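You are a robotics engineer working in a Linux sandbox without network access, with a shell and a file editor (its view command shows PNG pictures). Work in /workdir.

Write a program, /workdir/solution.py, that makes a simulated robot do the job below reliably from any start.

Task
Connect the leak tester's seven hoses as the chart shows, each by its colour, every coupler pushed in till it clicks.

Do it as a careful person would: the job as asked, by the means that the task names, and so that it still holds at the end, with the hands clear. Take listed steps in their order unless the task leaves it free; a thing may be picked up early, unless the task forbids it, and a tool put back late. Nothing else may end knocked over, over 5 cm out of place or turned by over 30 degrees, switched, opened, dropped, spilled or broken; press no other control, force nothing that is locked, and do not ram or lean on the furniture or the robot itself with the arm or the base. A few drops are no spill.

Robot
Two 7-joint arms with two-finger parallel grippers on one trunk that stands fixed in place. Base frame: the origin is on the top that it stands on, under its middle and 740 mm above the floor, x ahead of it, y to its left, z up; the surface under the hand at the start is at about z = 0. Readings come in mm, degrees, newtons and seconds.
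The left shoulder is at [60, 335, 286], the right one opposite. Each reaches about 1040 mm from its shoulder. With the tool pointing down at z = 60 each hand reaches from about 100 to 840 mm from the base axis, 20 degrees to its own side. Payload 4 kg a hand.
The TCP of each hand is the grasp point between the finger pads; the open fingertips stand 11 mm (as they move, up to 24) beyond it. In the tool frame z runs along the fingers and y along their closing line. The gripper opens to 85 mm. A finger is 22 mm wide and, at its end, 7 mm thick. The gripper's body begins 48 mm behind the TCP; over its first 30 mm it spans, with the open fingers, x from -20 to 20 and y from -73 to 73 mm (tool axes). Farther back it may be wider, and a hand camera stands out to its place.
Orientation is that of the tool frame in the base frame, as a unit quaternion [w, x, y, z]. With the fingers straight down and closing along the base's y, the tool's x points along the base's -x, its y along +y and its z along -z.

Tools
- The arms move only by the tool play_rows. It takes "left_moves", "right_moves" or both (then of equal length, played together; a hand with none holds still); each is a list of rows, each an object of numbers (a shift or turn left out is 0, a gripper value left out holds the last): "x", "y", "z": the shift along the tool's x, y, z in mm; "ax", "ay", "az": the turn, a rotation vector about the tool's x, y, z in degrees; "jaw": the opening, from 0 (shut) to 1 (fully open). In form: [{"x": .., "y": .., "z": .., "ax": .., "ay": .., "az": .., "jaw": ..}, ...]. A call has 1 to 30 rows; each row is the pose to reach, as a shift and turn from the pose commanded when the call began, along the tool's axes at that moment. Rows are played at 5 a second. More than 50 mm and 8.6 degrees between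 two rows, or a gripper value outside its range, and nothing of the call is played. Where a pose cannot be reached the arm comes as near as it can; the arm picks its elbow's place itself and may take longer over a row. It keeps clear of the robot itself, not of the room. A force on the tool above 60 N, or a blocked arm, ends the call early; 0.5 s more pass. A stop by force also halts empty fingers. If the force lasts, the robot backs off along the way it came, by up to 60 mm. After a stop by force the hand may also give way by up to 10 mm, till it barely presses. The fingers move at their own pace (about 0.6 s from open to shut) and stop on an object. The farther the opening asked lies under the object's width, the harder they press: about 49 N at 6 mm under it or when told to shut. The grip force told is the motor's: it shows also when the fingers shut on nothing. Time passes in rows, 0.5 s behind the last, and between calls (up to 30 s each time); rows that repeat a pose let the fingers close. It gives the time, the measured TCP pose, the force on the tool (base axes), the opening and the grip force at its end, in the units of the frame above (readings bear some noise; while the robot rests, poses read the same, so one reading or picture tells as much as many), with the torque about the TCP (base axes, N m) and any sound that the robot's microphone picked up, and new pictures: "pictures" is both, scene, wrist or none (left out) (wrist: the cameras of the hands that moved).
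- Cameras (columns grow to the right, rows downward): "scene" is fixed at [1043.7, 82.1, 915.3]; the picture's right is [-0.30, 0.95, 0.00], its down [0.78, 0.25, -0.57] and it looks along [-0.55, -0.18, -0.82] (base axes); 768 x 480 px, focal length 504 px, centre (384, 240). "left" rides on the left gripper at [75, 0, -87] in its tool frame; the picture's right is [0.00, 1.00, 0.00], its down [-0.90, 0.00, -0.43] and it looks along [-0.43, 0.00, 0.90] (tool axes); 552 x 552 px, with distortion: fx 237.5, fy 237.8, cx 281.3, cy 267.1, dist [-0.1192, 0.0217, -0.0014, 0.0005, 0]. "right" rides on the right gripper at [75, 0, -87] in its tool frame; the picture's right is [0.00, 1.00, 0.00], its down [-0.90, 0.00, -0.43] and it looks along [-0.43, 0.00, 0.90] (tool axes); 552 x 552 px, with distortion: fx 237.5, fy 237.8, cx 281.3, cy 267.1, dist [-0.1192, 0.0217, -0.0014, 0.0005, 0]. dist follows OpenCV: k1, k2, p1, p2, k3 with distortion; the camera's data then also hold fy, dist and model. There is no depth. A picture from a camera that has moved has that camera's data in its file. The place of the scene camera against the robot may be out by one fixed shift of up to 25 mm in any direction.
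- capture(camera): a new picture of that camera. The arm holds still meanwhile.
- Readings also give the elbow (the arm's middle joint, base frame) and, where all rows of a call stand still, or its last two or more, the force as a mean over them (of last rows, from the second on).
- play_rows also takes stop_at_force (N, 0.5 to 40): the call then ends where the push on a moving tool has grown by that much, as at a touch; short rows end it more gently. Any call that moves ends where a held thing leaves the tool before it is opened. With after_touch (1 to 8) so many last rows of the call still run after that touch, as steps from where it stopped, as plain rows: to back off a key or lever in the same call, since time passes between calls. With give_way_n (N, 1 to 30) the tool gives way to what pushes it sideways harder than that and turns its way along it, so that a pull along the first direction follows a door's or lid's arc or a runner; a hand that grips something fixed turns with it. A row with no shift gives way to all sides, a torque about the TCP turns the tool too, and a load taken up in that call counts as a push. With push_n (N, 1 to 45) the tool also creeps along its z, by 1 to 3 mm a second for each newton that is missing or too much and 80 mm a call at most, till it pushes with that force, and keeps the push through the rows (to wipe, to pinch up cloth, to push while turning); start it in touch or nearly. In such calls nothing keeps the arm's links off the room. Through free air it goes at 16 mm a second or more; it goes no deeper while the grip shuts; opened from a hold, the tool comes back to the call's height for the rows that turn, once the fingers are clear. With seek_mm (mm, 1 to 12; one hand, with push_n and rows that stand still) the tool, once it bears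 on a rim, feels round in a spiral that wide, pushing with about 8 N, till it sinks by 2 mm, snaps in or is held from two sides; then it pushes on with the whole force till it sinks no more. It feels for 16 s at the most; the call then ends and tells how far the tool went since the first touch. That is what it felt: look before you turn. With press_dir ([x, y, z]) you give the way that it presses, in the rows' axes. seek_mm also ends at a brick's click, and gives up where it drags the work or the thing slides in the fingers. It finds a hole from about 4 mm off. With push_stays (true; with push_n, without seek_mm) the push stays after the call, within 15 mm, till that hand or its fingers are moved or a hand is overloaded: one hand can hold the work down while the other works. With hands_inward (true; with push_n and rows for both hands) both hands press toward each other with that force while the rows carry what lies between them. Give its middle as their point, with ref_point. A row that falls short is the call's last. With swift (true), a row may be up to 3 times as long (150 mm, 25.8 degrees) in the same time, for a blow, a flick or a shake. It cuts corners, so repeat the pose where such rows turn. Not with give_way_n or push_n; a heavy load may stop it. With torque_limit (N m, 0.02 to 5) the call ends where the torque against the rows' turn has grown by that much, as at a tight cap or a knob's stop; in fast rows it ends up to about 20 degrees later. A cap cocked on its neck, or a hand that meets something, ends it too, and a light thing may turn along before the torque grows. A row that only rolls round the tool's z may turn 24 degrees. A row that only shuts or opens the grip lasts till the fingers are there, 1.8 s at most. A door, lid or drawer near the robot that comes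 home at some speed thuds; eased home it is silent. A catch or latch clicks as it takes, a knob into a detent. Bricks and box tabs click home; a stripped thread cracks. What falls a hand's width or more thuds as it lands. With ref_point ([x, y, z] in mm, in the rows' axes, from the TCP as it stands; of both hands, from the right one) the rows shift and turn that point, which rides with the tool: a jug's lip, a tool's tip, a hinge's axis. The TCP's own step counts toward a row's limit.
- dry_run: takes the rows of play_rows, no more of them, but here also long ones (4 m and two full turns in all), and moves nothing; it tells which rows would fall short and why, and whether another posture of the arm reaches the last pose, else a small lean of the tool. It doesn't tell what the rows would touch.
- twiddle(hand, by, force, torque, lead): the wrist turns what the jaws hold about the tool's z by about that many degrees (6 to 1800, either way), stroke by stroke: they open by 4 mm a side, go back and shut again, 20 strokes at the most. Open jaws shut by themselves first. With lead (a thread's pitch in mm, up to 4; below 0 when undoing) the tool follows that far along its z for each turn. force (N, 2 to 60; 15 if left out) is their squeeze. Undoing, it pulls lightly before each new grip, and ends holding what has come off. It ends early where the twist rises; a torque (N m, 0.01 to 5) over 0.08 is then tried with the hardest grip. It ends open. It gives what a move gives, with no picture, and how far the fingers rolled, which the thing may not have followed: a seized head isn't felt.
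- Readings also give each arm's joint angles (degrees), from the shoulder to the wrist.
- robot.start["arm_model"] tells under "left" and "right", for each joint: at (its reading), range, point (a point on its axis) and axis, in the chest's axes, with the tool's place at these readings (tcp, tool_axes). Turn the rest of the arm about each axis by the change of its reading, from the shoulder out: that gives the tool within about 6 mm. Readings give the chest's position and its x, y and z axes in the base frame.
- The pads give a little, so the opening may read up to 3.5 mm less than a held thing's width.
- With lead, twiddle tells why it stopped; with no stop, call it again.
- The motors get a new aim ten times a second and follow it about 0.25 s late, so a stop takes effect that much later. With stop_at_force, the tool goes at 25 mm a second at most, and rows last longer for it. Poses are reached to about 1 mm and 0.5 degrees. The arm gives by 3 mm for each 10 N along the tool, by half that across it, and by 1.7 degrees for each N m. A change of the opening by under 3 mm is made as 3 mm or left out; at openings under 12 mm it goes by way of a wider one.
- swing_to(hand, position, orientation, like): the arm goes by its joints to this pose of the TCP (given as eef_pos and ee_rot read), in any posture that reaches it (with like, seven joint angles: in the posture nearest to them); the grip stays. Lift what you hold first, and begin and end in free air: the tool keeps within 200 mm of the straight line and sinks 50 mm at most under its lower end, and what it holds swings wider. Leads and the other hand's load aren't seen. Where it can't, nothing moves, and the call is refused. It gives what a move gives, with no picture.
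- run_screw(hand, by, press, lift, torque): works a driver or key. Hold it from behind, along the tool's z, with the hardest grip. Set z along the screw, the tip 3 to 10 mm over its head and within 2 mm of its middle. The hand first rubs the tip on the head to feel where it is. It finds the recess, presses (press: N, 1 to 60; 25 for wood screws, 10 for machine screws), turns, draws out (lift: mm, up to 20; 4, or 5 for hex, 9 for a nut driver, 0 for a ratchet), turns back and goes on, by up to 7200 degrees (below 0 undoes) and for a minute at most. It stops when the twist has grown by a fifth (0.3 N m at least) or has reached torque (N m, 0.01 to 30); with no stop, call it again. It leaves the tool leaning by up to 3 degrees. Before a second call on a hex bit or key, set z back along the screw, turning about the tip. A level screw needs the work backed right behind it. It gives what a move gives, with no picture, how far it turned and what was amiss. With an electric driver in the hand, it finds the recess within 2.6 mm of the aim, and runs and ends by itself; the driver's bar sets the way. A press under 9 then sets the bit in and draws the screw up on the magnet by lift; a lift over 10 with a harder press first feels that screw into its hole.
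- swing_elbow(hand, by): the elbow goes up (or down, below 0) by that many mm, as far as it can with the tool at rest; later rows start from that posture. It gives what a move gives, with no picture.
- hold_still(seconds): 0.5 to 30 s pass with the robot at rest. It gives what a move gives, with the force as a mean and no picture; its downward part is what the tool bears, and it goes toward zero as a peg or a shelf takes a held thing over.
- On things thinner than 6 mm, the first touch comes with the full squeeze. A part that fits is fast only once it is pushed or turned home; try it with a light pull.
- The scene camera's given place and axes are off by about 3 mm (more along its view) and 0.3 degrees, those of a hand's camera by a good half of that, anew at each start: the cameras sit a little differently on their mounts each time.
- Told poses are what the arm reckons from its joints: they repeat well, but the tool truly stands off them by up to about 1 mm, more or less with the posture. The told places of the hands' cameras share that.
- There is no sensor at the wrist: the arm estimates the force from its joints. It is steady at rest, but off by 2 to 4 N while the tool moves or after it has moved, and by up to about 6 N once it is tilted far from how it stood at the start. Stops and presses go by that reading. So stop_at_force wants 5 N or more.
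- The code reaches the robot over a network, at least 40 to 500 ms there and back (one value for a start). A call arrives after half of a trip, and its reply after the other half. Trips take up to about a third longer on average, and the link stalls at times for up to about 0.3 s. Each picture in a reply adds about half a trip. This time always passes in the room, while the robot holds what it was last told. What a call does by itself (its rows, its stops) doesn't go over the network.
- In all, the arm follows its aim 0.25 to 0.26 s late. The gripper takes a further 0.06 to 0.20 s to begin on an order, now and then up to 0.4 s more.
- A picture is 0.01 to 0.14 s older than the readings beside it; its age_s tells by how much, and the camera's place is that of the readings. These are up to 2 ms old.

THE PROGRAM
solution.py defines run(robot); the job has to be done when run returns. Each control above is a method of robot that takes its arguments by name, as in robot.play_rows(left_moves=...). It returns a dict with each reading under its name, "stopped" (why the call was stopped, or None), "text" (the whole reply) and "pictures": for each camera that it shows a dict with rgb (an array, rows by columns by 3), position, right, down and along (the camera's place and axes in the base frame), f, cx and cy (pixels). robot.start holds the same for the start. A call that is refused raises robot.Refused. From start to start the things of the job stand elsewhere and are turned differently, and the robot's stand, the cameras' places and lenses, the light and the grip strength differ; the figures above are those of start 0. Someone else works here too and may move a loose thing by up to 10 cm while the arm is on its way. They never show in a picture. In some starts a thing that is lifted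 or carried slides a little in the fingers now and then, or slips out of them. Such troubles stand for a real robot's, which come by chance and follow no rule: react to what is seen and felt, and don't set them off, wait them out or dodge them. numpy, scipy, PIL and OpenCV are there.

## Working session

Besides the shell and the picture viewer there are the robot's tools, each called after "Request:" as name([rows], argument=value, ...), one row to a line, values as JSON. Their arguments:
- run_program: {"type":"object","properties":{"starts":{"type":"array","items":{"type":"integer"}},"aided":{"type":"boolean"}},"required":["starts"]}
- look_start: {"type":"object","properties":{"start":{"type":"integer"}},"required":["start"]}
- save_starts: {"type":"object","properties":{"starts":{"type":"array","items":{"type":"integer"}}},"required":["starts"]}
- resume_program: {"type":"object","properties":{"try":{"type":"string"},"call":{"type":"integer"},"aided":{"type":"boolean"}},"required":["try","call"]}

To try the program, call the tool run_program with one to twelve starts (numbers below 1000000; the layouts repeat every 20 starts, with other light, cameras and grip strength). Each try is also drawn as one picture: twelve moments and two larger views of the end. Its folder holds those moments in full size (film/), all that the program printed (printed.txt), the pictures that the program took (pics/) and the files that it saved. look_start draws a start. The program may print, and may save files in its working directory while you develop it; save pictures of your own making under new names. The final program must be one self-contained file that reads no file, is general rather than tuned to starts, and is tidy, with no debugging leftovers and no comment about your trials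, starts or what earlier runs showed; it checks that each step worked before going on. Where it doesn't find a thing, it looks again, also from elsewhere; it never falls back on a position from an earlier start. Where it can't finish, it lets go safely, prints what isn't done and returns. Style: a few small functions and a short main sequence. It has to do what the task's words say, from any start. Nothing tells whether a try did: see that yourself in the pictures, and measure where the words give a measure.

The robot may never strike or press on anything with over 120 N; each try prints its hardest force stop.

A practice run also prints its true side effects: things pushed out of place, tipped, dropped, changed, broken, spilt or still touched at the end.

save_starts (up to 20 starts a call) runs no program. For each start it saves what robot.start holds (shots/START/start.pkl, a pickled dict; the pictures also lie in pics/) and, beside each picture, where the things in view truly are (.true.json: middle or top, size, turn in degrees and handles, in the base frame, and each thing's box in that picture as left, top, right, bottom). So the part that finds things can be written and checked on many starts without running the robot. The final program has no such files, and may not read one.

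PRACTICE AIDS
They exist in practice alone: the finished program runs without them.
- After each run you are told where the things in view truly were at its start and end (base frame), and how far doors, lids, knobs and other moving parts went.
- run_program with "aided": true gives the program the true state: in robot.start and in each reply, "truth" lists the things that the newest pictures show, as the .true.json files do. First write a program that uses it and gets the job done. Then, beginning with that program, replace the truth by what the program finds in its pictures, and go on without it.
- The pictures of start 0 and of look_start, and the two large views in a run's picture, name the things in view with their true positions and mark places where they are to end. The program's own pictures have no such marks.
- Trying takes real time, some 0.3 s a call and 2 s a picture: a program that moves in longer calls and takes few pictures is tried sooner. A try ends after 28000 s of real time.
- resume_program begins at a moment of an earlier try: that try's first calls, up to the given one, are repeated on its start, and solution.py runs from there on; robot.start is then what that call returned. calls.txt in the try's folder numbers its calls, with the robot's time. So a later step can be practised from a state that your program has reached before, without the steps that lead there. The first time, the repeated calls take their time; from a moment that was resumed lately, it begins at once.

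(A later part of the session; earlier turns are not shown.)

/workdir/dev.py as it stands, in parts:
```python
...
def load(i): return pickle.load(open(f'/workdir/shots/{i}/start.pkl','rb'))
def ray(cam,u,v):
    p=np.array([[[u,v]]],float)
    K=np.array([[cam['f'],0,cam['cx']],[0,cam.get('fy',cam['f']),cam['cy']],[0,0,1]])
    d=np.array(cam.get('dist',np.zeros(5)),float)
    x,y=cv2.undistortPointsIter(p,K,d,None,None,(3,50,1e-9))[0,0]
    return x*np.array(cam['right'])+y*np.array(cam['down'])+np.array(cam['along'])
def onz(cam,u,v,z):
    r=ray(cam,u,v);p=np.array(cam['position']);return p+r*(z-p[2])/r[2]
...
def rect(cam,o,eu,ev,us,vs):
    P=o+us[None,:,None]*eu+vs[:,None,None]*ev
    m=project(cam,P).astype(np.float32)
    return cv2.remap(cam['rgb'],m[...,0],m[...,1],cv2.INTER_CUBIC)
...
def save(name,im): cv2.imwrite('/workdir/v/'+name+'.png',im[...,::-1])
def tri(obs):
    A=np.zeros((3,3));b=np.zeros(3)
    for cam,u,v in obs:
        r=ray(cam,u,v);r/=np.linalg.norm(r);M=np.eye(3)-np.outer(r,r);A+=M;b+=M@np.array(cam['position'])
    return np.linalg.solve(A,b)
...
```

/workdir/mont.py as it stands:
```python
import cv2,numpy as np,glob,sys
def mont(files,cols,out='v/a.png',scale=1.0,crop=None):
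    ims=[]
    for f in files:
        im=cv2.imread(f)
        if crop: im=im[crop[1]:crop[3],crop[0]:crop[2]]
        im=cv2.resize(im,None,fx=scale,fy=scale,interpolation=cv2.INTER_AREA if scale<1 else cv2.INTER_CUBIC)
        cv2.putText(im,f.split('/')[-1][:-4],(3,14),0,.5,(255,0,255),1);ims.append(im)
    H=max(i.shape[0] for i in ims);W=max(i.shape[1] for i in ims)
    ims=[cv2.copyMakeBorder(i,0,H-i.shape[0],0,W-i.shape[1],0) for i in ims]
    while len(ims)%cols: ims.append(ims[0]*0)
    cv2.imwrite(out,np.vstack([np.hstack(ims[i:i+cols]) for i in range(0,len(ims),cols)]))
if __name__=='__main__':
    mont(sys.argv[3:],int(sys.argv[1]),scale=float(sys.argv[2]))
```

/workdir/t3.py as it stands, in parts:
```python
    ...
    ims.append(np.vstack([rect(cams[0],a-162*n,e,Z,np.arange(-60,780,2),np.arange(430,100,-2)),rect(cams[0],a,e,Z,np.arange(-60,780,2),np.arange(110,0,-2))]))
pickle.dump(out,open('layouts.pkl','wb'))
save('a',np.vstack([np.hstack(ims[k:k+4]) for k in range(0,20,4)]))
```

Request:
resume_program(try="004_start10", call=40, aided=true)

```text
start 10: the program ran to its end; ended at 91 s after 22 calls; force stops 0; side effects: none; picture: runs/005_start10/film.png
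truly, at the start (base frame, mm): blue hose middle [304.0, -381.0, 3.0]; blue coupler middle [203.0, -360.0, 8.0], turned 64.0 degrees; blue coupler middle [226.0, -314.0, 8.0], turned 64.0 degrees; white hose middle [375.0, -253.0, 4.0]; white coupler middle [272.0, -248.0, 8.0], turned 73.0 degrees; white coupler middle [287.0, -199.0, 8.0], turned 72.0 degrees; black hose middle [427.0, -207.0, 10.0]; black coupler middle [389.0, -116.0, 8.0], turned -150.0 degrees; black coupler middle [433.0, -114.0, 9.0], turned 168.0 degrees; green hose middle [547.0, -124.0, 4.0]; green coupler middle [473.0, -52.0, 8.0], turned 31.0 degrees; green coupler middle [518.0, -25.0, 8.0], turned 31.0 degrees; orange hose middle [627.0, -9.0, 3.0]; orange coupler middle [533.0, 29.0, 8.0], turned 55.0 degrees; orange coupler middle [562.0, 72.0, 8.0], turned 55.0 degrees; yellow hose middle [742.0, -22.0, 4.0]
truly, at the end (base frame, mm): blue hose middle [304.0, -381.0, 3.0]; blue coupler middle [203.0, -360.0, 8.0], turned 64.0 degrees; blue coupler middle [226.0, -314.0, 8.0], turned 64.0 degrees; white hose middle [375.0, -253.0, 4.0]; white coupler middle [272.0, -248.0, 8.0], turned 73.0 degrees; white coupler middle [287.0, -199.0, 8.0], turned 72.0 degrees; black hose middle [427.0, -207.0, 10.0]; black coupler middle [389.0, -116.0, 8.0], turned -150.0 degrees; black coupler middle [433.0, -114.0, 9.0], turned 168.0 degrees; green hose middle [499.0, -99.0, 18.0]; green coupler middle [413.0, -25.0, 49.0], turned 46.0 degrees; green coupler middle [521.0, 5.0, 8.0], turned 9.0 degrees; orange hose middle [627.0, -9.0, 3.0]; orange coupler middle [533.0, 29.0, 8.0], turned 55.0 degrees; orange coupler middle [562.0, 72.0, 8.0], turned 55.0 degrees; yellow hose middle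 [742.0, -22.0, 4.0]
topped', 'text', 'time', 'left_eef_pos', 'left_ee_rot', 'left_contact_force', 'left_mean force', 'left_wrist_torque', 'left_opening', 'left_finger_force', 'left_joint angles', 'left_elbow', 'right_eef_pos', 'right_ee_rot', 'right_contact_force', 'right_mean force', 'right_wrist_torque', 'right_opening', 'right_finger_force', 'right_joint angles', 'right_elbow', "right joints allow a turn about the tool's z of", 'chest position', 'chest axes', 'truth', 'pictures']
right 3.0 t 77.0 [422.1 -35.2  68. ] [47.1, 40.3, 20.5, 100.1, -28.9, 47.4, -55.7] [20.0, -24.4, 0.7] [-0.44, -0.09, 0.26] 15.7 54.9 None []
   d 27.8 s 328.1 F 31.4
right 2.3 t 78.2 [422.1 -35.2  67.9] [47.8, 40.5, 21.7, 100.0, -30.0, 47.9, -54.6] [15.1, -19.7, 0.9] [-0.45, -0.1, 0.2] 15.7 54.3 None []
   d 27.8 s 328.1 F 24.6
right 2.1 t 79.3 [422.2 -35.2  67.8] [47.6, 40.5, 21.6, 100.0, -30.1, 47.9, -54.3] [12.3, -15.7, 0.8] [-0.45, -0.12, 0.17] 15.7 54.7 None []
   d 27.9 s 328.2 F 19.8
right 3.4 t 80.5 [422.3 -35.3  67.4] [47.1, 40.7, 21.3, 99.8, -30.3, 48.3, -53.7] [8.0, -13.0, 2.8] [-0.31, 0.06, 0.17] 15.7 54.6 None []
   d 28.0 s 328.2 F 14.8
right 2.8 t 81.7 [422.4 -35.3  67.3] [46.8, 40.7, 21.1, 99.7, -30.4, 48.4, -53.4] [5.6, -8.8, 1.0] [-0.27, 0.07, 0.14] 15.7 54.4 None []
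   d 28.1 s 328.2 F 10.2
right 3.2 t 82.9 [422.7 -35.4  67. ] [46.3, 40.9, 20.8, 99.5, -30.5, 48.8, -52.9] [1.6, -4.9, 1.0] [-0.26, 0.22, 0.18] 15.7 54.7 None []
   d 28.4 s 328.4 F 4.6
right 3.1 t 84.0 [422.8 -35.3  66.9] [45.9, 40.9, 20.5, 99.3, -30.7, 49.0, -52.4] [-0.8, -1.2, 1.3] [-0.2, 0.29, 0.19] 15.7 54.8 None []
   d 28.4 s 328.5 F 0.3
right 3.1 t 85.2 [423.1 -35.3  66.7] [45.5, 41.1, 20.3, 99.1, -30.8, 49.4, -52.0] [-4.7, 2.4, 1.9] [-0.14, 0.35, 0.15] 15.7 54.8 None []
   d 28.6 s 328.7 F -5.0
right 3.3 t 86.4 [423.2 -35.4  66.5] [45.1, 41.1, 20.0, 99.1, -31.0, 49.4, -51.5] [-7.7, 7.7, 1.7] [0.0, 0.36, 0.11] 15.7 55.0 None []
   d 28.8 s 328.7 F -10.9
right 3.9 t 87.6 [423.1 -35.4  66.5] [45.0, 41.1, 20.0, 99.1, -31.0, 49.4, -51.6] [-4.9, 3.6, 2.0] [0.04, 0.44, 0.16] 15.7 54.4 None []
   d 28.7 s 328.7 F -6.0
right 4.4 t 89.0 [423.1 -35.4  66.5] [45.0, 41.1, 19.9, 99.1, -31.0, 49.4, -51.6] [2.4, -0.5, 0.7] [0.06, 0.24, 0.04] 30.8 0.0 None []
right 3.3 t 90.1 [449.7 -61.1 107.1] [42.5, 38.1, 22.2, 95.5, -27.7, 55.9, -51.8] [1.2, -0.3, 0.7] [-0.17, 0.2, 0.01] 30.8 0.0 None []
right 3.8 t 91.4 [544.8 -57.1 130. ] [32.1, 47.3, 20.5, 71.7, -29.4, 73.0, -50.6] [0.7, 0.6, 0.1] [-0.21, 0.07, 0.04] 85.1 0.0 None []
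```

```bash
cd /workdir; head -22 runs/005_start10/printed.txt | cut -c1-260; python3 -c "
from mont import *
f=sorted(glob.glob('runs/005_start10/pics/*right.png'))[-4:]+sorted(glob.glob('runs/005_start10/pics/*scene.png'))[-2:]
mont(f,3)"
```

```text
right 2.7 t 66.2 [426.  -39.1  67.9] [45.9, 40.5, 20.2, 99.6, -29.2, 48.1, -54.3] [13.0, -19.4, 1.8] [-0.21, 0.07, 0.17] 15.7 54.9 None []
   d 33.3 s 328.1 F 22.9
right 3.6 t 67.3 [425.9 -39.1  67.9] [45.9, 40.5, 20.3, 99.7, -29.2, 48.0, -54.4] [14.8, -21.6, 3.4] [-0.2, 0.11, 0.18] 15.7 54.7 None []
   d 33.3 s 328.0 F 25.7
right 2.3 t 68.6 [425.8 -39.1  68. ] [46.1, 40.4, 20.3, 99.8, -29.1, 47.8, -54.6] [16.1, -22.7, 3.3] [-0.23, 0.05, 0.19] 15.7 54.9 None []
   d 33.2 s 327.9 F 27.4
right 4.3 t 69.8 [424.9 -38.2  68. ] [46.3, 40.4, 20.4, 99.8, -29.1, 47.8, -54.9] [16.6, -23.9, 3.7] [-0.25, 0.07, 0.16] 15.7 55.0 None []
   d 31.9 s 327.9 F 28.6
right 2.2 t 71.0 [424.8 -38.2  68.1] [46.6, 40.3, 20.5, 100.0, -29.0, 47.6, -55.1] [19.4, -25.1, 3.3] [-0.27, 0.02, 0.12] 15.7 54.9 None []
   d 31.9 s 327.9 F 31.5
right 4.0 t 72.2 [424.6 -38.   68.3] [46.8, 40.3, 20.7, 100.0, -28.9, 47.5, -55.4] [20.7, -27.7, 3.3] [-0.33, -0.02, 0.14] 15.7 54.8 None []
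   d 31.6 s 327.9 F 34.2
right 4.3 t 73.4 [422.2 -35.5  68.2] [47.1, 40.3, 20.5, 100.1, -29.0, 47.4, -55.6] [19.4, -24.8, 2.3] [-0.46, -0.05, 0.26] 15.7 54.8 None ['heard: snap']
   d 28.1 s 327.9 F 31.3
right 4.3 t 74.6 [422.2 -35.4  68.2] [47.2, 40.3, 20.6, 100.1, -29.0, 47.4, -55.7] [20.9, -27.3, 2.7] [-0.43, -0.03, 0.29] 15.7 54.8 None []
   d 28.0 s 328.0 F 34.1
right 3.0 t 75.8 [422.  -35.2  68.2] [47.5, 40.3, 20.8, 100.1, -28.8, 47.4, -56.1] [22.4, -29.5, 0.8] [-0.51, -0.1, 0.33] 15.7 54.5 None []
   d 27.8 s 328.0 F 36.7
time: 75.8
left_eef_pos: [368.0, 78.8, 403.3]
left_ee_rot: [0.0, 0.0, 1.0, 0.0]
left_contact_force: [-0.3, 0.3, -0.1]
```

View /workdir/v/a.png

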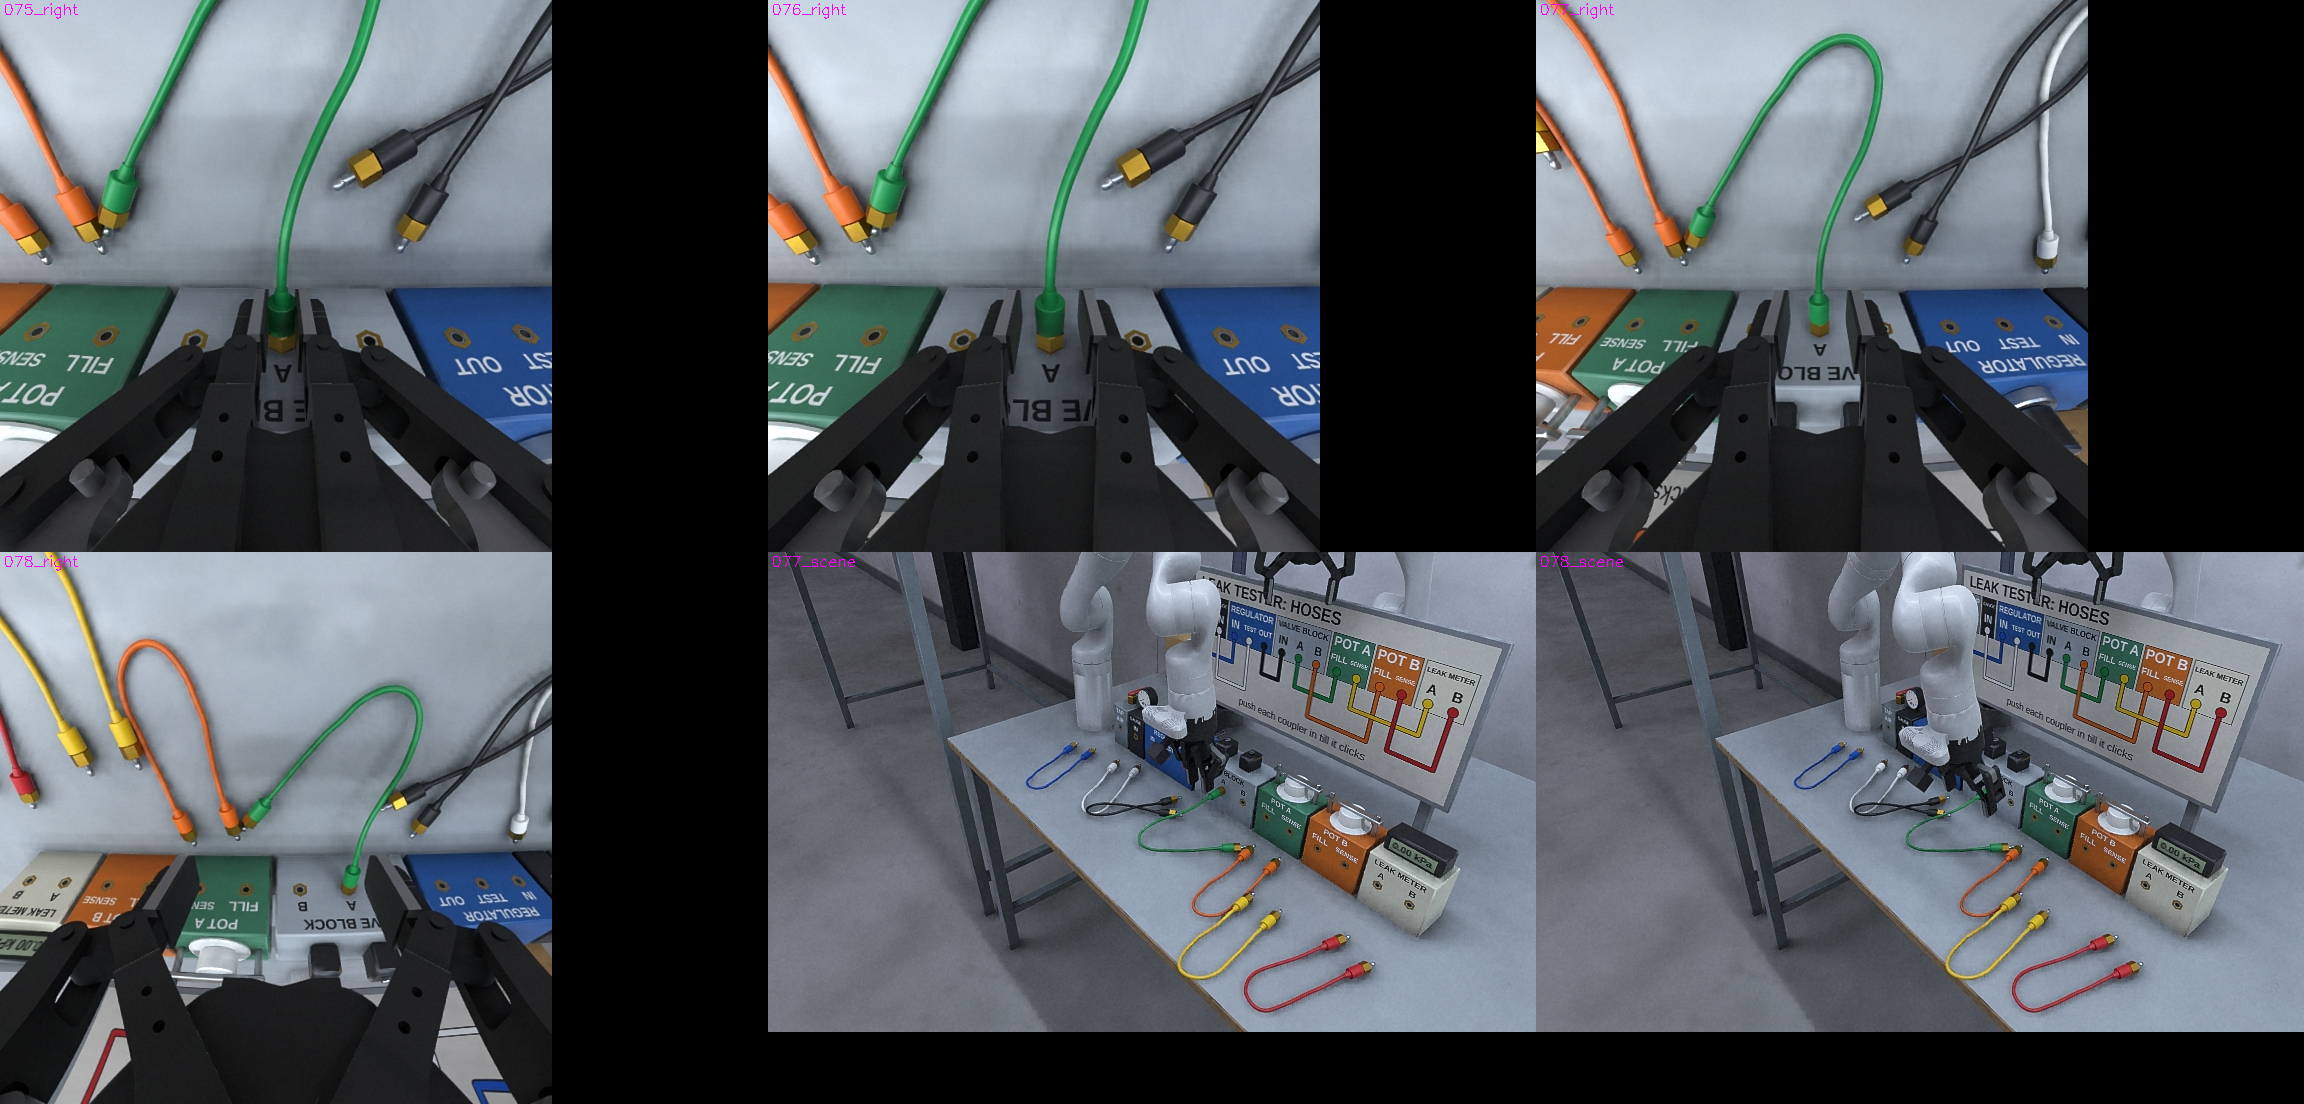

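```bash
cd /workdir; cat > t4.py <<'EOF'
from dev import *
L=pickle.load(open('layouts.pkl','rb'))
rows={}
for i in range(20):
    y=L[i];e=np.array([np.cos(np.radians(y[2])),np.sin(np.radians(y[2])),0]);n=np.array([e[1],-e[0],0]);a=np.r_[y[:2],0]-356*e
    for t in json.load(open(f'shots/{i}/pics/000_scene.true.json'))['things']:
        p=np.array(t['centre'])-a
        if 'coupler' in t['name']: rows.setdefault(t['name'],[]).append((p@e,p@n,(t['yaw']-y[2]+180)%360-180))
        else:
            c=np.array(t['corners'])-a;rows.setdefault(t['name'],[]).append(((c@e).min(),(c@e).max(),(c@n).max()))
for k,v in rows.items(): v=np.array(v);print(k,v.min(0),v.mean(0),v.max(0))
# top-down views
ims=[]
for i in range(20):
    y=L[i];e=np.array([np.cos(np.radians(y[2])),np.sin(np.radians(y[2])),0]);n=np.array([e[1],-e[0],0]);a=np.r_[y[:2],0]-356*e
    im=rect(load(i)['pictures']['scene'],a+[0,0,5],e,n,np.arange(-200,900,2.),np.arange(-20,380,2.))
    for k in range(0,550,50): im[:6,k]=(255,0,255)
    for k in range(10,200,50): im[k,:6]=(255,0,255)
    cv2.putText(im,str(i),(8,190),0,.6,(255,0,255),2)
    ims.append(im)
ims.append(im*0)
save('a',np.vstack([np.hstack(ims[k:k+3]) for k in range(0,21,3)]))
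EOF
python3 t4.py
```

```text
blue hose [-132.6  -31.8  197.6] [-32.8  49.1 271.5] [ 16.9 118.9 368. ]
blue coupler [-71.   40.2 -33.9] [  5.6 118.7   3.3] [ 71.  215.7 101.7]
white hose [ -7.7  96.2 209.1] [ 88.7 162.7 271.9] [135.  203.  331.3]
white coupler [ 56.5  50.  -32.3] [126.8 115.9  -0.3] [176.9 170.8  29.6]
black hose [133.3 187.  210.1] [193.7 261.8 256.9] [234.4 328.8 303.4]
black coupler [ 136.2   48.9 -160.4] [234.1 100.6   4.3] [288.2 174.4 165. ]
green hose [209.3 263.1 189.6] [304.3 378.7 234.7] [357.1 450.3 290.3]
green coupler [210.8  48.9 -28.4] [338.5  79.6   0. ] [408.4 155.4  34.2]
orange hose [333.2 407.  208.6] [419.7 494.9 268.3] [476.1 578.1 345.7]
orange coupler [358.7  50.8 -29.9] [454.7 116.    2.4] [513.9 200.6  33.6]
yellow hose [456.8 516.9 219. ] [532.3 600.  271.4] [588.5 680.  363.1]
```

View /workdir/v/a.png

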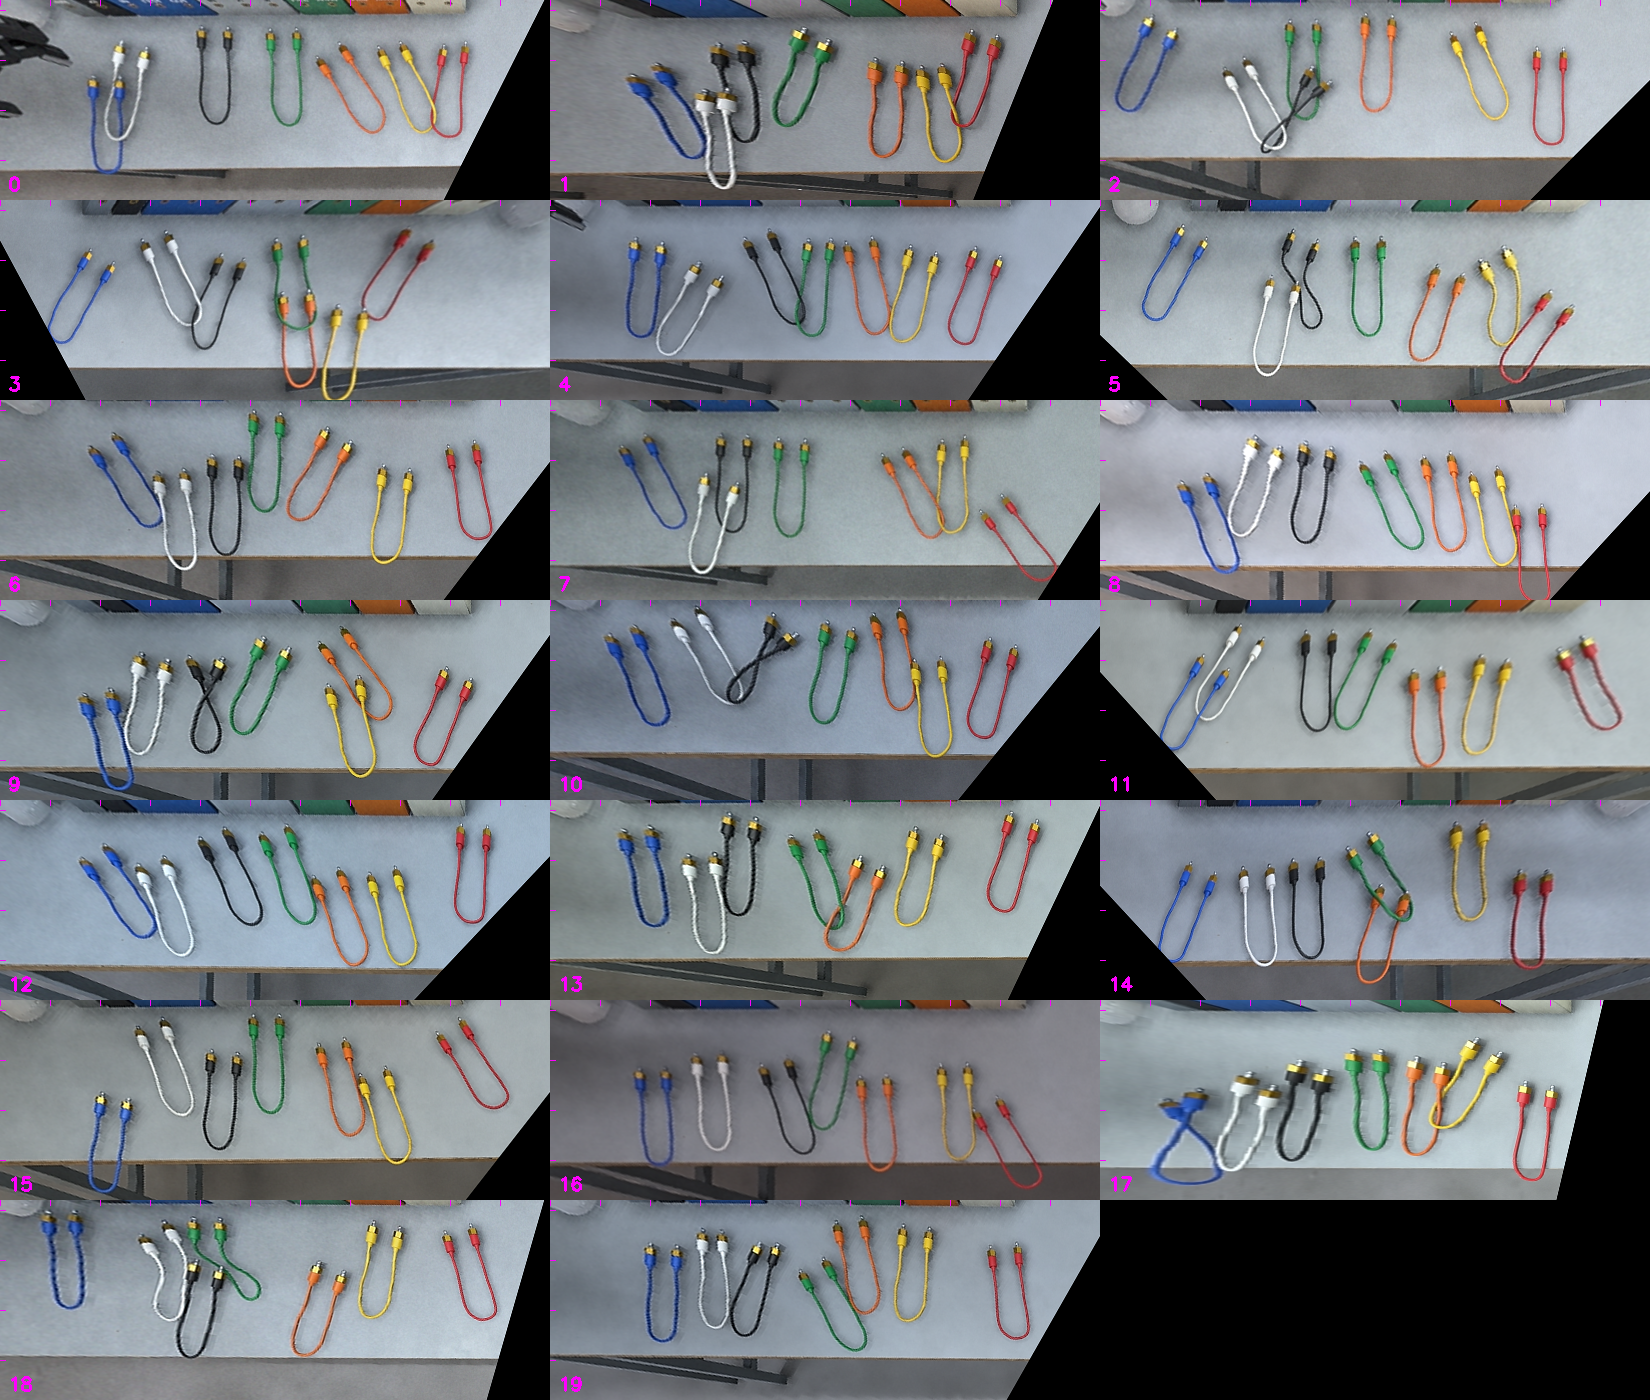

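```bash
cd /workdir; cat > t5.py <<'EOF'
import numpy as np
from scipy.spatial.transform import Rotation as Rot
np.set_printoptions(precision=0,suppress=True,linewidth=200)
# frame: s,d,z is left-handed; use x=s, y=-d
def box(P,lo,hi):
    return np.linalg.norm(np.maximum(np.maximum(lo-P,P-hi),0),axis=-1)
CH=(np.array([50,155,0]),np.array([662,175,392]))
def clear(S,W):
    v=W-S;L=np.linalg.norm(v)
    if L>728 or L<250: return -99,0
    v/=L;f=(420.8**2-314.4**2+L*L)/(2*L);h=np.sqrt(420.8**2-f*f)
    up=np.array([0,0,1.])-v[2]*v;up/=np.linalg.norm(up);sd=np.cross(v,up)
    ph=np.radians(np.arange(-110,111,10))
    E=S+f*v+h*(np.cos(ph)[:,None]*up+np.sin(ph)[:,None]*sd)
    t=np.linspace(0,1,25)[None,:,None]
    A=S+(E[:,None]-S)*t;B=E[:,None]+(W-E[:,None])*t
    c=np.minimum(box(A,*CH).min(1)-48,box(B,*CH).min(1)-45)
    return c.max(),np.degrees(ph[c.argmax()])
def best(S,s,d,yaw,pitches,rolls):
    b=(-99,0,0,0)
    out=np.array([np.sin(np.radians(yaw)),-np.cos(np.radians(yaw)),0]);side=np.cross([0,0,1],out)
    for p in pitches:
        for r in rolls:
            up=np.cos(np.radians(r))*np.array([0,0,1.])+np.sin(np.radians(r))*side
            ax=np.cos(np.radians(p))*up+np.sin(np.radians(p))*out
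            W=np.array([s,-d,8])+11*out+326.5*ax
            c,ph=clear(S,W)
            G=np.array([s,-d,8])+np.linspace(95,320,8)[:,None]*ax
            c=min(c,box(G,np.array([-26,0,0]),np.array([738,70,100])).min()-38,box(G,np.array([-26,22,0]),np.array([738,70,150])).min()-38)
            if c>b[0]: b=(min(c,99),p,r,ph)
    return b
import sys
for name,S in [('A near',(-140,15)),('A far',(334,489)),('C right',(118,436)),('C left',(788,436))]:
    S=np.array([*S,286.])
    ss=range(500,851,50) if name[0]=='A' else range(-100,851,100)
    for pit in ([0,5,10,15],range(-60,21,10)):
        print(name,list(pit),list(ss))
        for d in (60,100,140,180,220,260):
            print(d,' '.join('%3.0f(%3d,%3d,%4d)'%best(S,s,d,0,pit,(-15,0,15)) for s in ss))
EOF
python3 t5.py
```

```text
A near [0, 5, 10, 15] [500, 550, 600, 650, 700, 750, 800, 850]
60  47( 15,-15,  90)  47( 15,-15,  90)  47( 15,-15,  90)  38( 10,-15,  90) -99(  0,  0,   0) -99(  0,  0,   0) -99(  0,  0,   0) -99(  0,  0,   0)
100  87( 15,-15,  90)  87( 15,-15,  90)  87( 15,-15,  90)  70(  5,-15,  90) -99(  0,  0,   0) -99(  0,  0,   0) -99(  0,  0,   0) -99(  0,  0,   0)
140  99( 15,  0,  90)  99( 15,-15,  90)  99( 15,-15,  90)  99(  0,-15,  90) -99(  0,  0,   0) -99(  0,  0,   0) -99(  0,  0,   0) -99(  0,  0,   0)
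180  99( 15,  0,  90)  99( 15,-15,  90)  99( 15,-15,  90) -99(  0,  0,   0) -99(  0,  0,   0) -99(  0,  0,   0) -99(  0,  0,   0) -99(  0,  0,   0)
220  99( 15,  0,  90)  99( 15,-15,  90)  99( 10,-15,  90) -99(  0,  0,   0) -99(  0,  0,   0) -99(  0,  0,   0) -99(  0,  0,   0) -99(  0,  0,   0)
260  99( 15,-15,  59)  99( 15,-15,  90)  99(  0,-15,  90) -99(  0,  0,   0) -99(  0,  0,   0) -99(  0,  0,   0) -99(  0,  0,   0) -99(  0,  0,   0)
A near [-60, -50, -40, -30, -20, -10, 0, 10, 20] [500, 550, 600, 650, 700, 750, 800, 850]
60  54( 20,-15,  90)  54( 20,-15,  90)  54( 20,-15,  90)  38( 10,-15,  90) -99(  0,  0,   0) -99(  0,  0,   0) -99(  0,  0,   0) -99(  0,  0,   0)
100  94( 20,-15,  90)  94( 20,-15,  90)  94( 20,-15,  90)  62(  0,-15,  90) -99(  0,  0,   0) -99(  0,  0,   0) -99(  0,  0,   0) -99(  0,  0,   0)
140  99( 20,  0,  90)  99( 20,-15,  90)  99( 20,-15,  90)  99(  0,-15,  90) -99(  0,  0,   0) -99(  0,  0,   0) -99(  0,  0,   0) -99(  0,  0,   0)
180  99( 20,  0,  90)  99( 20,-15,  90)  99( 10,-15,  90)  99(-10,-15,  90) -99(  0,  0,   0) -99(  0,  0,   0) -99(  0,  0,   0) -99(  0,  0,   0)
220  99( 20,-15,  70)  99( 20,-15,  90)  99( 10,-15,  90)  99(-20,-15,  90) -99(  0,  0,   0) -99(  0,  0,   0) -99(  0,  0,   0) -99(  0,  0,   0)
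260  99( 20,-15,  70)  99( 10,-15,  90)  99(  0,-15,  90)  99(-30,-15,  90) -99(  0,  0,   0) -99(  0,  0,   0) -99(  0,  0,   0) -99(  0,  0,   0)
A far [0, 5, 10, 15] [500, 550, 600, 650, 700, 750, 800, 850]
60  30(  5,  0, -10)  30(  5,  0, -10)  30(  5,-15, -10)  26(  5,-15, -10)  22(  0,-15,   0)  20(  0,-15,   0)  -2(  0,-15,   0) -28(  0,-15, -90)
100  34(  0,-15,   0)  30(  0,-15, -10)  26(  0,-15, -10)  17(  0,-15, -10)   4(  0,-15, -10) -16(  0,-15, -10) -45(  0,-15,-110) -99(  0,  0,   0)
140   5(  0,-15,   0)  -0(  0,-15, -10)  -8(  0,-15, -10) -20(  0,-15, -10) -38(  0,-15,   0) -48(  0,-15,-110) -99(  0,  0,   0) -99(  0,  0,   0)
180 -32(  0,-15,   0) -38(  0,-15, -10) -48(  0,-15,-110) -48(  0,-15,-110) -99(  0,  0,   0) -99(  0,  0,   0) -99(  0,  0,   0) -99(  0,  0,   0)
220 -48(  0,-15,-110) -99(  0,  0,   0) -99(  0,  0,   0) -99(  0,  0,   0) -99(  0,  0,   0) -99(  0,  0,   0) -99(  0,  0,   0) -99(  0,  0,   0)
260 -99(  0,  0,   0) -99(  0,  0,   0) -99(  0,  0,   0) -99(  0,  0,   0) -99(  0,  0,   0) -99(  0,  0,   0) -99(  0,  0,   0) -99(  0,  0,   0)
A far [-60, -50, -40, -30, -20, -10, 0, 10, 20] [500, 550, 600, 650, 700, 750, 800, 850]
60  22(  0,  0,   0)  22(  0,  0,   0)  22(  0,  0,   0)  22(  0,  0,   0)  22(  0,-15,   0)  20(  0,-15,   0)  51(-20, 15, -90)  96(-30, 15, -90)
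100  46(-10,  0,  10)  46(-10,  0,  10)  45(-10,-15,  10)  42(-10,-15,  10)  33(-10,-15,  10)  37(-20, 15, -90)  60(-30, 15, -90)  99(-40, 15, -90)
140  50(-20,-15,  10)  48(-20,-15,  10)  45(-20,-15,  10)  40(-20,-15,  10)  32(-20,-15,  10)  49(-30, 15, -90)  66(-40, 15, -90)  99(-50, 15, -90)
180  45(-20,  0, -10)  41(-20,-15, -10)  38(-20,-15, -10)  30(-30,-15,  10)  24(-40, 15, -90)  46(-40, 15, -90)  65(-50, 15, -90)  99(-60, 15, -90)
220  36(-30,  0,   0)  34(-30,-15, -10)  28(-30,-15, -10)  21(-30,-15,   0)  17(-40, 15, -90)  35(-50, 15, -90)  58(-60, 15, -80)  74(-60,  0, -90)
260  23(-40,  0, -10)  19(-40,-15, -10)  15(-40,-15, -10)   5(-40,-15,   0)  12(-50, 15, -90)  17(-60, 15, -80)  37(-60, 15, -90)  35(-60,  0, -90)
C right [0, 5, 10, 15] [-100, 0, 100, 200, 300, 400, 500, 600, 700, 800]
60  91( 15,-15,  90)  47( 15,-15,  90)  47( 15,-15,  90)  38( 10,-15,  90)  30(  5,  0, -10)  30(  5,  0, -20)  23(  5,-15, -20)  16(  0,-15, -10) -45(  0,-15,-110) -99(  0,  0,   0)
100  99(  5,-15,  90)  78( 10,-15,  90)  70(  5,-15,  90)  47(  0,-15,  90)  34(  0,  0, -10)  28(  0,-15, -10)  16(  0,-15, -20) -17(  0,-15, -20) -99(  0,  0,   0) -99(  0,  0,   0)
140  99(  0,-15,  90)  94(  0,-15,  90)  68(  0,-15,  90)  30(  0,-15,  90)  11(  0,-15, -10)   4(  0,-15, -10) -15(  0,-15, -10) -48(  0,-15,-110) -99(  0,  0,   0) -99(  0,  0,   0)
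180  75(  0,-15,  90)  69(  0,-15,  90)  46(  0,-15,  90)   9(  0,-15,  90) -12(  0,-15, -10) -23(  0,-15, -10) -48(  0,-15,-110) -99(  0,  0,   0) -99(  0,  0,   0) -99(  0,  0,   0)
220  36(  0,  0,  90)  36(  0,-15,  90)  17(  0,-15,  90) -16(  0,-15,  90) -39(  0,-15, -10) -48(  0,-15,-110) -99(  0,  0,   0) -99(  0,  0,   0) -99(  0,  0,   0) -99(  0,  0,   0)
260 -19(  0, 15,  90) -22(  0,  0,  90) -23(  0,-15,  90) -48(  0,-15,-110) -48(  0,-15,-110) -99(  0,  0,   0) -99(  0,  0,   0) -99(  0,  0,   0) -99(  0,  0,   0) -99(  0,  0,   0)
C right [-60, -50, -40, -30, -20, -10, 0, 10, 20] [-100, 0, 100, 200, 300, 400, 500, 600, 700, 800]
60  86( 10,-15,  90)  54( 20,-15,  90)  49( 20,-15,  90)  38( 10,-15,  90)  23( 10,  0, -10)  22(  0,  0, -20)  22(  0,  0, -10)  16(  0,-15, -10)  -7(-10,-15,  10)  24(-60,  0, -90)
100  99(  0,-15,  90)  78( 10,-15,  90)  62(  0,-15,  90)  47(  0,-15,  90)  46(-10,  0, -10)  46(-10,  0, -10)  45(-10,-15, -10)  23(-20,-15,  10)  -7(-20,-15,  10)  -1(-60,-15, -90)
140  99(  0,-15,  90)  94(  0,-15,  90)  83(-10,-15,  90)  61(-20,-15,  90)  59(-20,  0, -10)  53(-20,-15, -10)  38(-20,-15,   0)  19(-20,-15,   0) -19(-30,-15,  10) -17(-60,-15, -90)
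180  99(-10,  0,  90)  99(-10,-15,  90)  98(-20,-15,  90)  63(-30,-15,  90)  48(-30,  0, -10)  42(-30,-15, -10)  32(-30,-15,   0)  13(-30,-15,   0) -35(-30,-15,   0) -99(  0,  0,   0)
220  99(-20,  0,  90)  99(-20,-15,  90)  97(-30,-15,  90)  57(-30,-15,  90)  35(-40,  0, -10)  30(-40,-15, -10)  19(-30,-15, -20)  -3(-40,-15,   0) -45(-60,-15,-110) -99(  0,  0,   0)
260  99(-20,-15,  90)  99(-30,-15,  90)  85(-30,-15,  90)  55(-40,-15,  90)  19(-40,  0, -10)  15(-40,  0, -20)   4(-40,-15, -20) -23(-40,-15, -10) -45(-60,-15,-110) -99(  0,  0,   0)
C left [0, 5, 10, 15] [-100, 0, 100, 200, 300, 400, 500, 600, 700, 800]
60 -99(  0,  0,   0) -99(  0,  0,   0) -99(  0,  0,   0) -45(  0, 15,  40)  13(  0, 15,  10)  47( 15, 15, -90)  47( 15,  0, -90)  47( 15,-15, -90)  47( 15,-15, -90)  82( 15, 15, -90)
100 -99(  0,  0,   0) -99(  0,  0,   0) -99(  0,  0,   0) -99(  0,  0,   0) -11(  0, 15, -90)  62(  0, 15, -90)  87( 15, 15, -90)  87( 15,  0, -90)  87( 15,-15, -90)  99( 15, 15, -90)
140 -99(  0,  0,   0) -99(  0,  0,   0) -99(  0,  0,   0) -99(  0,  0,   0) -36(  0, 15, -90)  52(  0, 15, -90)  99(  5, 15, -90)  99( 15, 15, -90)  99( 15, 15, -90)  99( 15, 15, -90)
180 -99(  0,  0,   0) -99(  0,  0,   0) -99(  0,  0,   0) -99(  0,  0,   0) -99(  0,  0,   0)  27(  0, 15, -90)  97(  0, 15, -90)  99( 10, 15, -90)  99( 15, 15, -90)  99( 15, 15, -90)
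220 -99(  0,  0,   0) -99(  0,  0,   0) -99(  0,  0,   0) -99(  0,  0,   0) -99(  0,  0,   0) -99(  0,  0,   0)  72(  0, 15, -90)  99(  5, 15, -90)  99( 10, 15, -90)  99( 10,  0, -90)
260 -99(  0,  0,   0) -99(  0,  0,   0) -99(  0,  0,   0) -99(  0,  0,   0) -99(  0,  0,   0) -99(  0,  0,   0) -99(  0,  0,   0)  92(  0, 15, -90)  99(  0, 15, -90)  99(  0, 15, -90)
C left [-60, -50, -40, -30, -20, -10, 0, 10, 20] [-100, 0, 100, 200, 300, 400, 500, 600, 700, 800]
60 -99(  0,  0,   0) -99(  0,  0,   0) -38(-60, 15, -40) -10(-20, 15, -20)  13(  0, 15,  10)  38( 10, 15, -90)  54( 20, 15, -90)  54( 20,-15, -90)  54( 20,-15, -90)  88( 20, 15, -90)
100 -99(  0,  0,   0) -99(  0,  0,   0) -45(-60, 15,-110) -11(-20, 15, -10)  23(-20, 15, -10)  62(  0, 15, -90)  78( 10, 15, -90)  94( 20, 15, -90)  94( 20,-15, -90)  99( 20, 15, -90)
140 -99(  0,  0,   0) -99(  0,  0,   0) -45(-60, 15,-110) -23(-30, 15, -10)  17(-20, 15,   0)  71(-10, 15, -90)  99(  0, 15, -90)  99( 20, 15, -90)  99( 20, 15, -90)  99( 20, 15, -90)
180 -99(  0,  0,   0) -99(  0,  0,   0) -99(  0,  0,   0) -39(-40, 15, -10)  11(-30, 15,   0)  72(-20, 15, -90)  99(-10, 15, -90)  99( 10, 15, -90)  99( 10, 15, -90)  99( 10, 15, -90)
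220 -99(  0,  0,   0) -99(  0,  0,   0) -99(  0,  0,   0) -45(-60,  0, -20)  -2(-40, 15, -90)  70(-30, 15, -90)  99(-10, 15, -90)  99(  0, 15, -90)  99( 10, 15, -90)  99( 10,  0, -90)
260 -99(  0,  0,   0) -99(  0,  0,   0) -99(  0,  0,   0) -45(-60, 15,   0) -10(-40, 15, -90)  65(-40, 15, -90)  99(-20, 15, -90)  99(-10, 15, -90)  99(  0, 15, -90)  99(  0, 15, -90)
```

```bash
cd /workdir; cat > t6.py <<'EOF'
from dev import *
L=pickle.load(open('layouts.pkl','rb'))
def cam(i):
    y=L[i];e=np.array([np.cos(np.radians(y[2])),np.sin(np.radians(y[2])),0]);n=np.array([e[1],-e[0],0]);a=np.r_[y[:2],0]-356*e
    M=np.array([e,n,[0,0,1]]);c=load(i)['pictures']['scene']
    return dict(c,position=M@(c['position']-a),right=M@c['right'],down=M@c['down'],along=M@c['along'])
A=[];b=[]
for i,(u,v) in [(10,(147,20)),(17,(255,60)),(0,(190,30)),(12,(95,20)),(13,(213,20)),(8,(125,20)),(18,(252,20))]:
    c=cam(i);r=ray(c,u,v);m=np.array([-r[1],r[0]]);m/=np.linalg.norm(m);A.append(m);b.append(m@c['position'][:2])
x=np.linalg.lstsq(np.array(A),np.array(b),rcond=None)[0];print('post',x,np.array(A)@x-b)
print('table corner',onz(cam(10),181,184,0),onz(cam(12),146,202,0),onz(cam(14),603,182,0), onz(cam(0),767,248,0),onz(cam(16),767,342,0))
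print('box',onz(cam(14),80,255,0),onz(cam(3),98,295,0),onz(cam(5),150,235,0),onz(cam(11),87,268,0))
print('box top',tri([(cam(5),85,146),(cam(14),18,172)]))
print('pole base',onz(cam(5),178,225,0))
EOF
python3 t6.py
cat > kin.py <<'EOF'
import numpy as np
from scipy.spatial.transform import Rotation as Rot
def unit(v): return v/np.linalg.norm(v,axis=-1,keepdims=True)
class Kin:
    def __init__(s,start,name):
        m=start['arm_model'][name];s.at=np.array(m['at']);s.range=np.array(m['range'])
        chest=np.array(start['chest position']);s.point=np.array(m['point'])+chest;s.axis=unit(np.array(m['axis']));s.tcp=np.array(m['tcp'])+chest;s.R0=np.array(m['tool_axes']).T
        s.sign=np.sign(-s.axis[0,2]);s.S=np.r_[s.point[0,:2],s.point[1,2]]
    def fk(s,q):
        q=np.atleast_2d(q);R=np.tile(np.eye(3),(len(q),1,1));t=np.zeros((len(q),3));P=[];A=[]
        for i in range(7):
            P.append(R@s.point[i]+t);A.append(R@s.axis[i])
            R=R@Rot.from_rotvec(np.outer(q[:,i]-s.at[i],s.axis[i]),degrees=True).as_matrix()
            t=P[-1]-R@s.point[i]
        return np.stack(P,1),np.stack(A,1),R@s.tcp+t,R@s.R0
    def swivel(s,q):
        P=s.fk(q)[0];v=unit(P[:,5]-P[:,1]);up=unit([0,0,1.]-v[:,2:]*v);e=P[:,3]-P[:,1]
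        return np.degrees(np.arctan2((e*np.cross(v,up)).sum(1),(e*up).sum(1)))
    def ik(s,p,R,sw):
        p=np.atleast_2d(p);R=R.reshape(-1,3,3);sw=np.radians(np.atleast_1d(sw))[:,None]
        v=p-309.5*R[:,:,2]-s.S;L=np.clip(np.linalg.norm(v,axis=1,keepdims=True),120,733);v=unit(v)
        f=(420.8**2-314.4**2+L*L)/(2*L);up=unit([0,0,1.]-v[:,2:]*v)
        E=f*v+np.sqrt(420.8**2-f*f)*(np.cos(sw)*up+np.sin(sw)*np.cross(v,up))
        F=Rot.identity(len(E));q=[]
        for a in (E,L*v-E,R[:,:,2]):
            a=unit(F.inv().apply(a));z,y=np.arctan2(a[:,1],a[:,0]),np.arccos(a[:,2].clip(-1,1))
            F=F*Rot.from_euler('ZY',np.c_[z,y]);q+=[z*s.sign,y]
        x=F.inv().apply(R[:,:,0]);q.append(np.arctan2(x[:,1],x[:,0])*s.sign);q[0]=-q[0]
        q=np.degrees(np.stack(q,1))
        for _ in range(3):
            P,A,t,Q=s.fk(q)
            J=np.concatenate([np.cross(A,t[:,None]-P)/300,A],2).transpose(0,2,1)
            e=np.c_[(p-t)/300,Rot.from_matrix(R@Q.transpose(0,2,1)).as_rotvec()]
            q=q+np.degrees(J.transpose(0,2,1)@np.linalg.solve(J@J.transpose(0,2,1)+1e-4*np.eye(6),e[...,None]))[...,0]
        return q
EOF
python3 -c "
from dev import *
from kin import *
for name in ('right','left'):
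  k=Kin(load(10),name)
  for f in ('003','004'):
    for n,rows,kw,r in pickle.load(open(f'runs/{f}_start10/log.pkl','rb'))[:11 if name=='right' else 1]:
        q=np.array(r[name+'_joint angles']);P,A,t,R=k.fk(q);sw=k.swivel(q)
        print(t[0]-r[name+'_eef_pos'],P[0,3]-r[name+'_elbow'],sw,k.ik(t,R,sw)[0]-q)
"
```

```text
post [-393.4  270.9] [-31.9  -9.3  22.7   9.8 -15.3  25.7  -1.8]
table corner [-318.2  270.3    0. ] [-304.  302.    0.] [1005.8  288.5    0. ] [ 682.9 -651.     0. ] [1027.7 -545.3    0. ]
box [ -32.8 -380.5    0. ] [ -23.  -357.7    0. ] [ -25.4 -325.8    0. ] [ -20.1 -349.7    0. ]
box top [ -27.7 -595.1  113.1]
pole base [  39.6 -306.5    0. ]
[ 0.2 -0.3 -0.1] [ 0.7  0.3 -0.3] [-37.6] [-25.3 -12.4 -45.1  -0.8  19.1  -7.  339.6]
[0.5 0.3 0.3] [-0.  -0.4  0.3] [-39.5] [-23.6 -10.8 -44.2  -0.9  18.4 -11.2 341.4]
[ 0.6  0.  -0. ] [ 0.5  0.6 -0.5] [-41.7] [-25.5 -15.2 -44.5  -0.7  25.8 -12.5 333. ]
[0.2 0.1 0. ] [0.3 0.6 0.3] [-32.7] [ -5.8 -19.1 -20.5   1.3  27.4 -10.  329.2]
[0.3 0.6 0.7] [ 0.1 -0.4  0.1] [-25.1] [-18.6  -2.1 -40.7  -1.1  30.   -3.4 341.4]
[-0.   0.4  0. ] [ 0.3  0.  -0.5] [-17.9] [  5.1   2.2  21.8   0.6 -19.1   4.7   4.9]
[-0.1 -0.3 -0.2] [0.6 0.3 0.3] [-16.4] [ 22.3  17.   42.7   1.1 -35.8  23.5  29.2]
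[-0.7  0.2  0. ] [-0.3  0.5  0.5] [-9.9] [ 24.3  12.5  42.7   1.  -28.7  23.   22.6]
[ 0.  -0.5  0.1] [ 0.3 -0.1 -0.2] [-5.9] [-29.5   3.3 -39.6  -1.1  41.5  -7.7 316.8]
[ 0.7 -0.   0.4] [ 0.4 -0.3  0.6] [-19.5] [ 17.7  14.7  41.2   0.9 -36.   20.   22.8]
[-0.1  0.5 -0.3] [ 0.5  0.1 -0.4] [-17.8] [ 20.1  16.   42.2   1.  -36.8  22.3  26.1]
[ 0.2  0.4 -0.2] [ 0.5  0.1 -0.4] [-17.8] [ 20.1  16.   42.2   1.  -36.9  22.3  26.1]
[ 0.4 -0.7  0.1] [ 0.3 -0.7  0.5] [-17.7] [ 20.2  15.9  42.1   1.  -37.5  22.7  26.3]
[ 0.4 -0.3  0.1] [ 0.2 -0.6 -0.4] [-17.7] [ 20.2  15.9  42.1   1.  -37.4  22.7  26.2]
[ 0.1 -0.  -0.3] [ 0.9 -0.3  0.1] [-17.8] [ 20.   16.   42.3   1.  -36.4  21.9  26. ]
[-0.4 -0.1 -0.1] [ 0.2 -0.6 -0.1] [-17.5] [ 20.2  15.8  42.3   1.  -36.7  22.3  26. ]
[-0.4 -0.1 -0.1] [ 0.2 -0.6 -0.1] [-17.5] [ 20.2  15.8  42.3   1.  -36.7  22.3  26. ]
[1.1 0.1 0.5] [ 0.4 -0.5 -0.1] [-17.3] [ 20.3  15.6  42.    1.  -37.6  22.9  26.1]
[0.3 0.1 0.2] [ 0.4 -0.5 -0.1] [-17.3] [ 20.3  15.6  42.    1.  -37.5  22.9  26.1]
[0.6 0.3 0.5] [0.2 0.2 0.4] [-17.8] [ 20.   15.9  42.3   1.  -36.7  22.   26.1]
[-0.2 -0.2 -0.3] [ 0.  -0.2 -0.1] [-15.3] [ 20.9  14.1  41.1   0.9 -29.2  21.8  21.3]
[0.4 0.  0.1] [-0.4  0.2  0.5] [1.2] [  15.9    0.3   20.8    0.6   -4.     0.2 -355.7]
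[-0.  -0.4 -0.2] [0.6 0.1 0.6] [1.1] [  15.9    0.3   20.8    0.6   -4.     0.2 -355.7]
```

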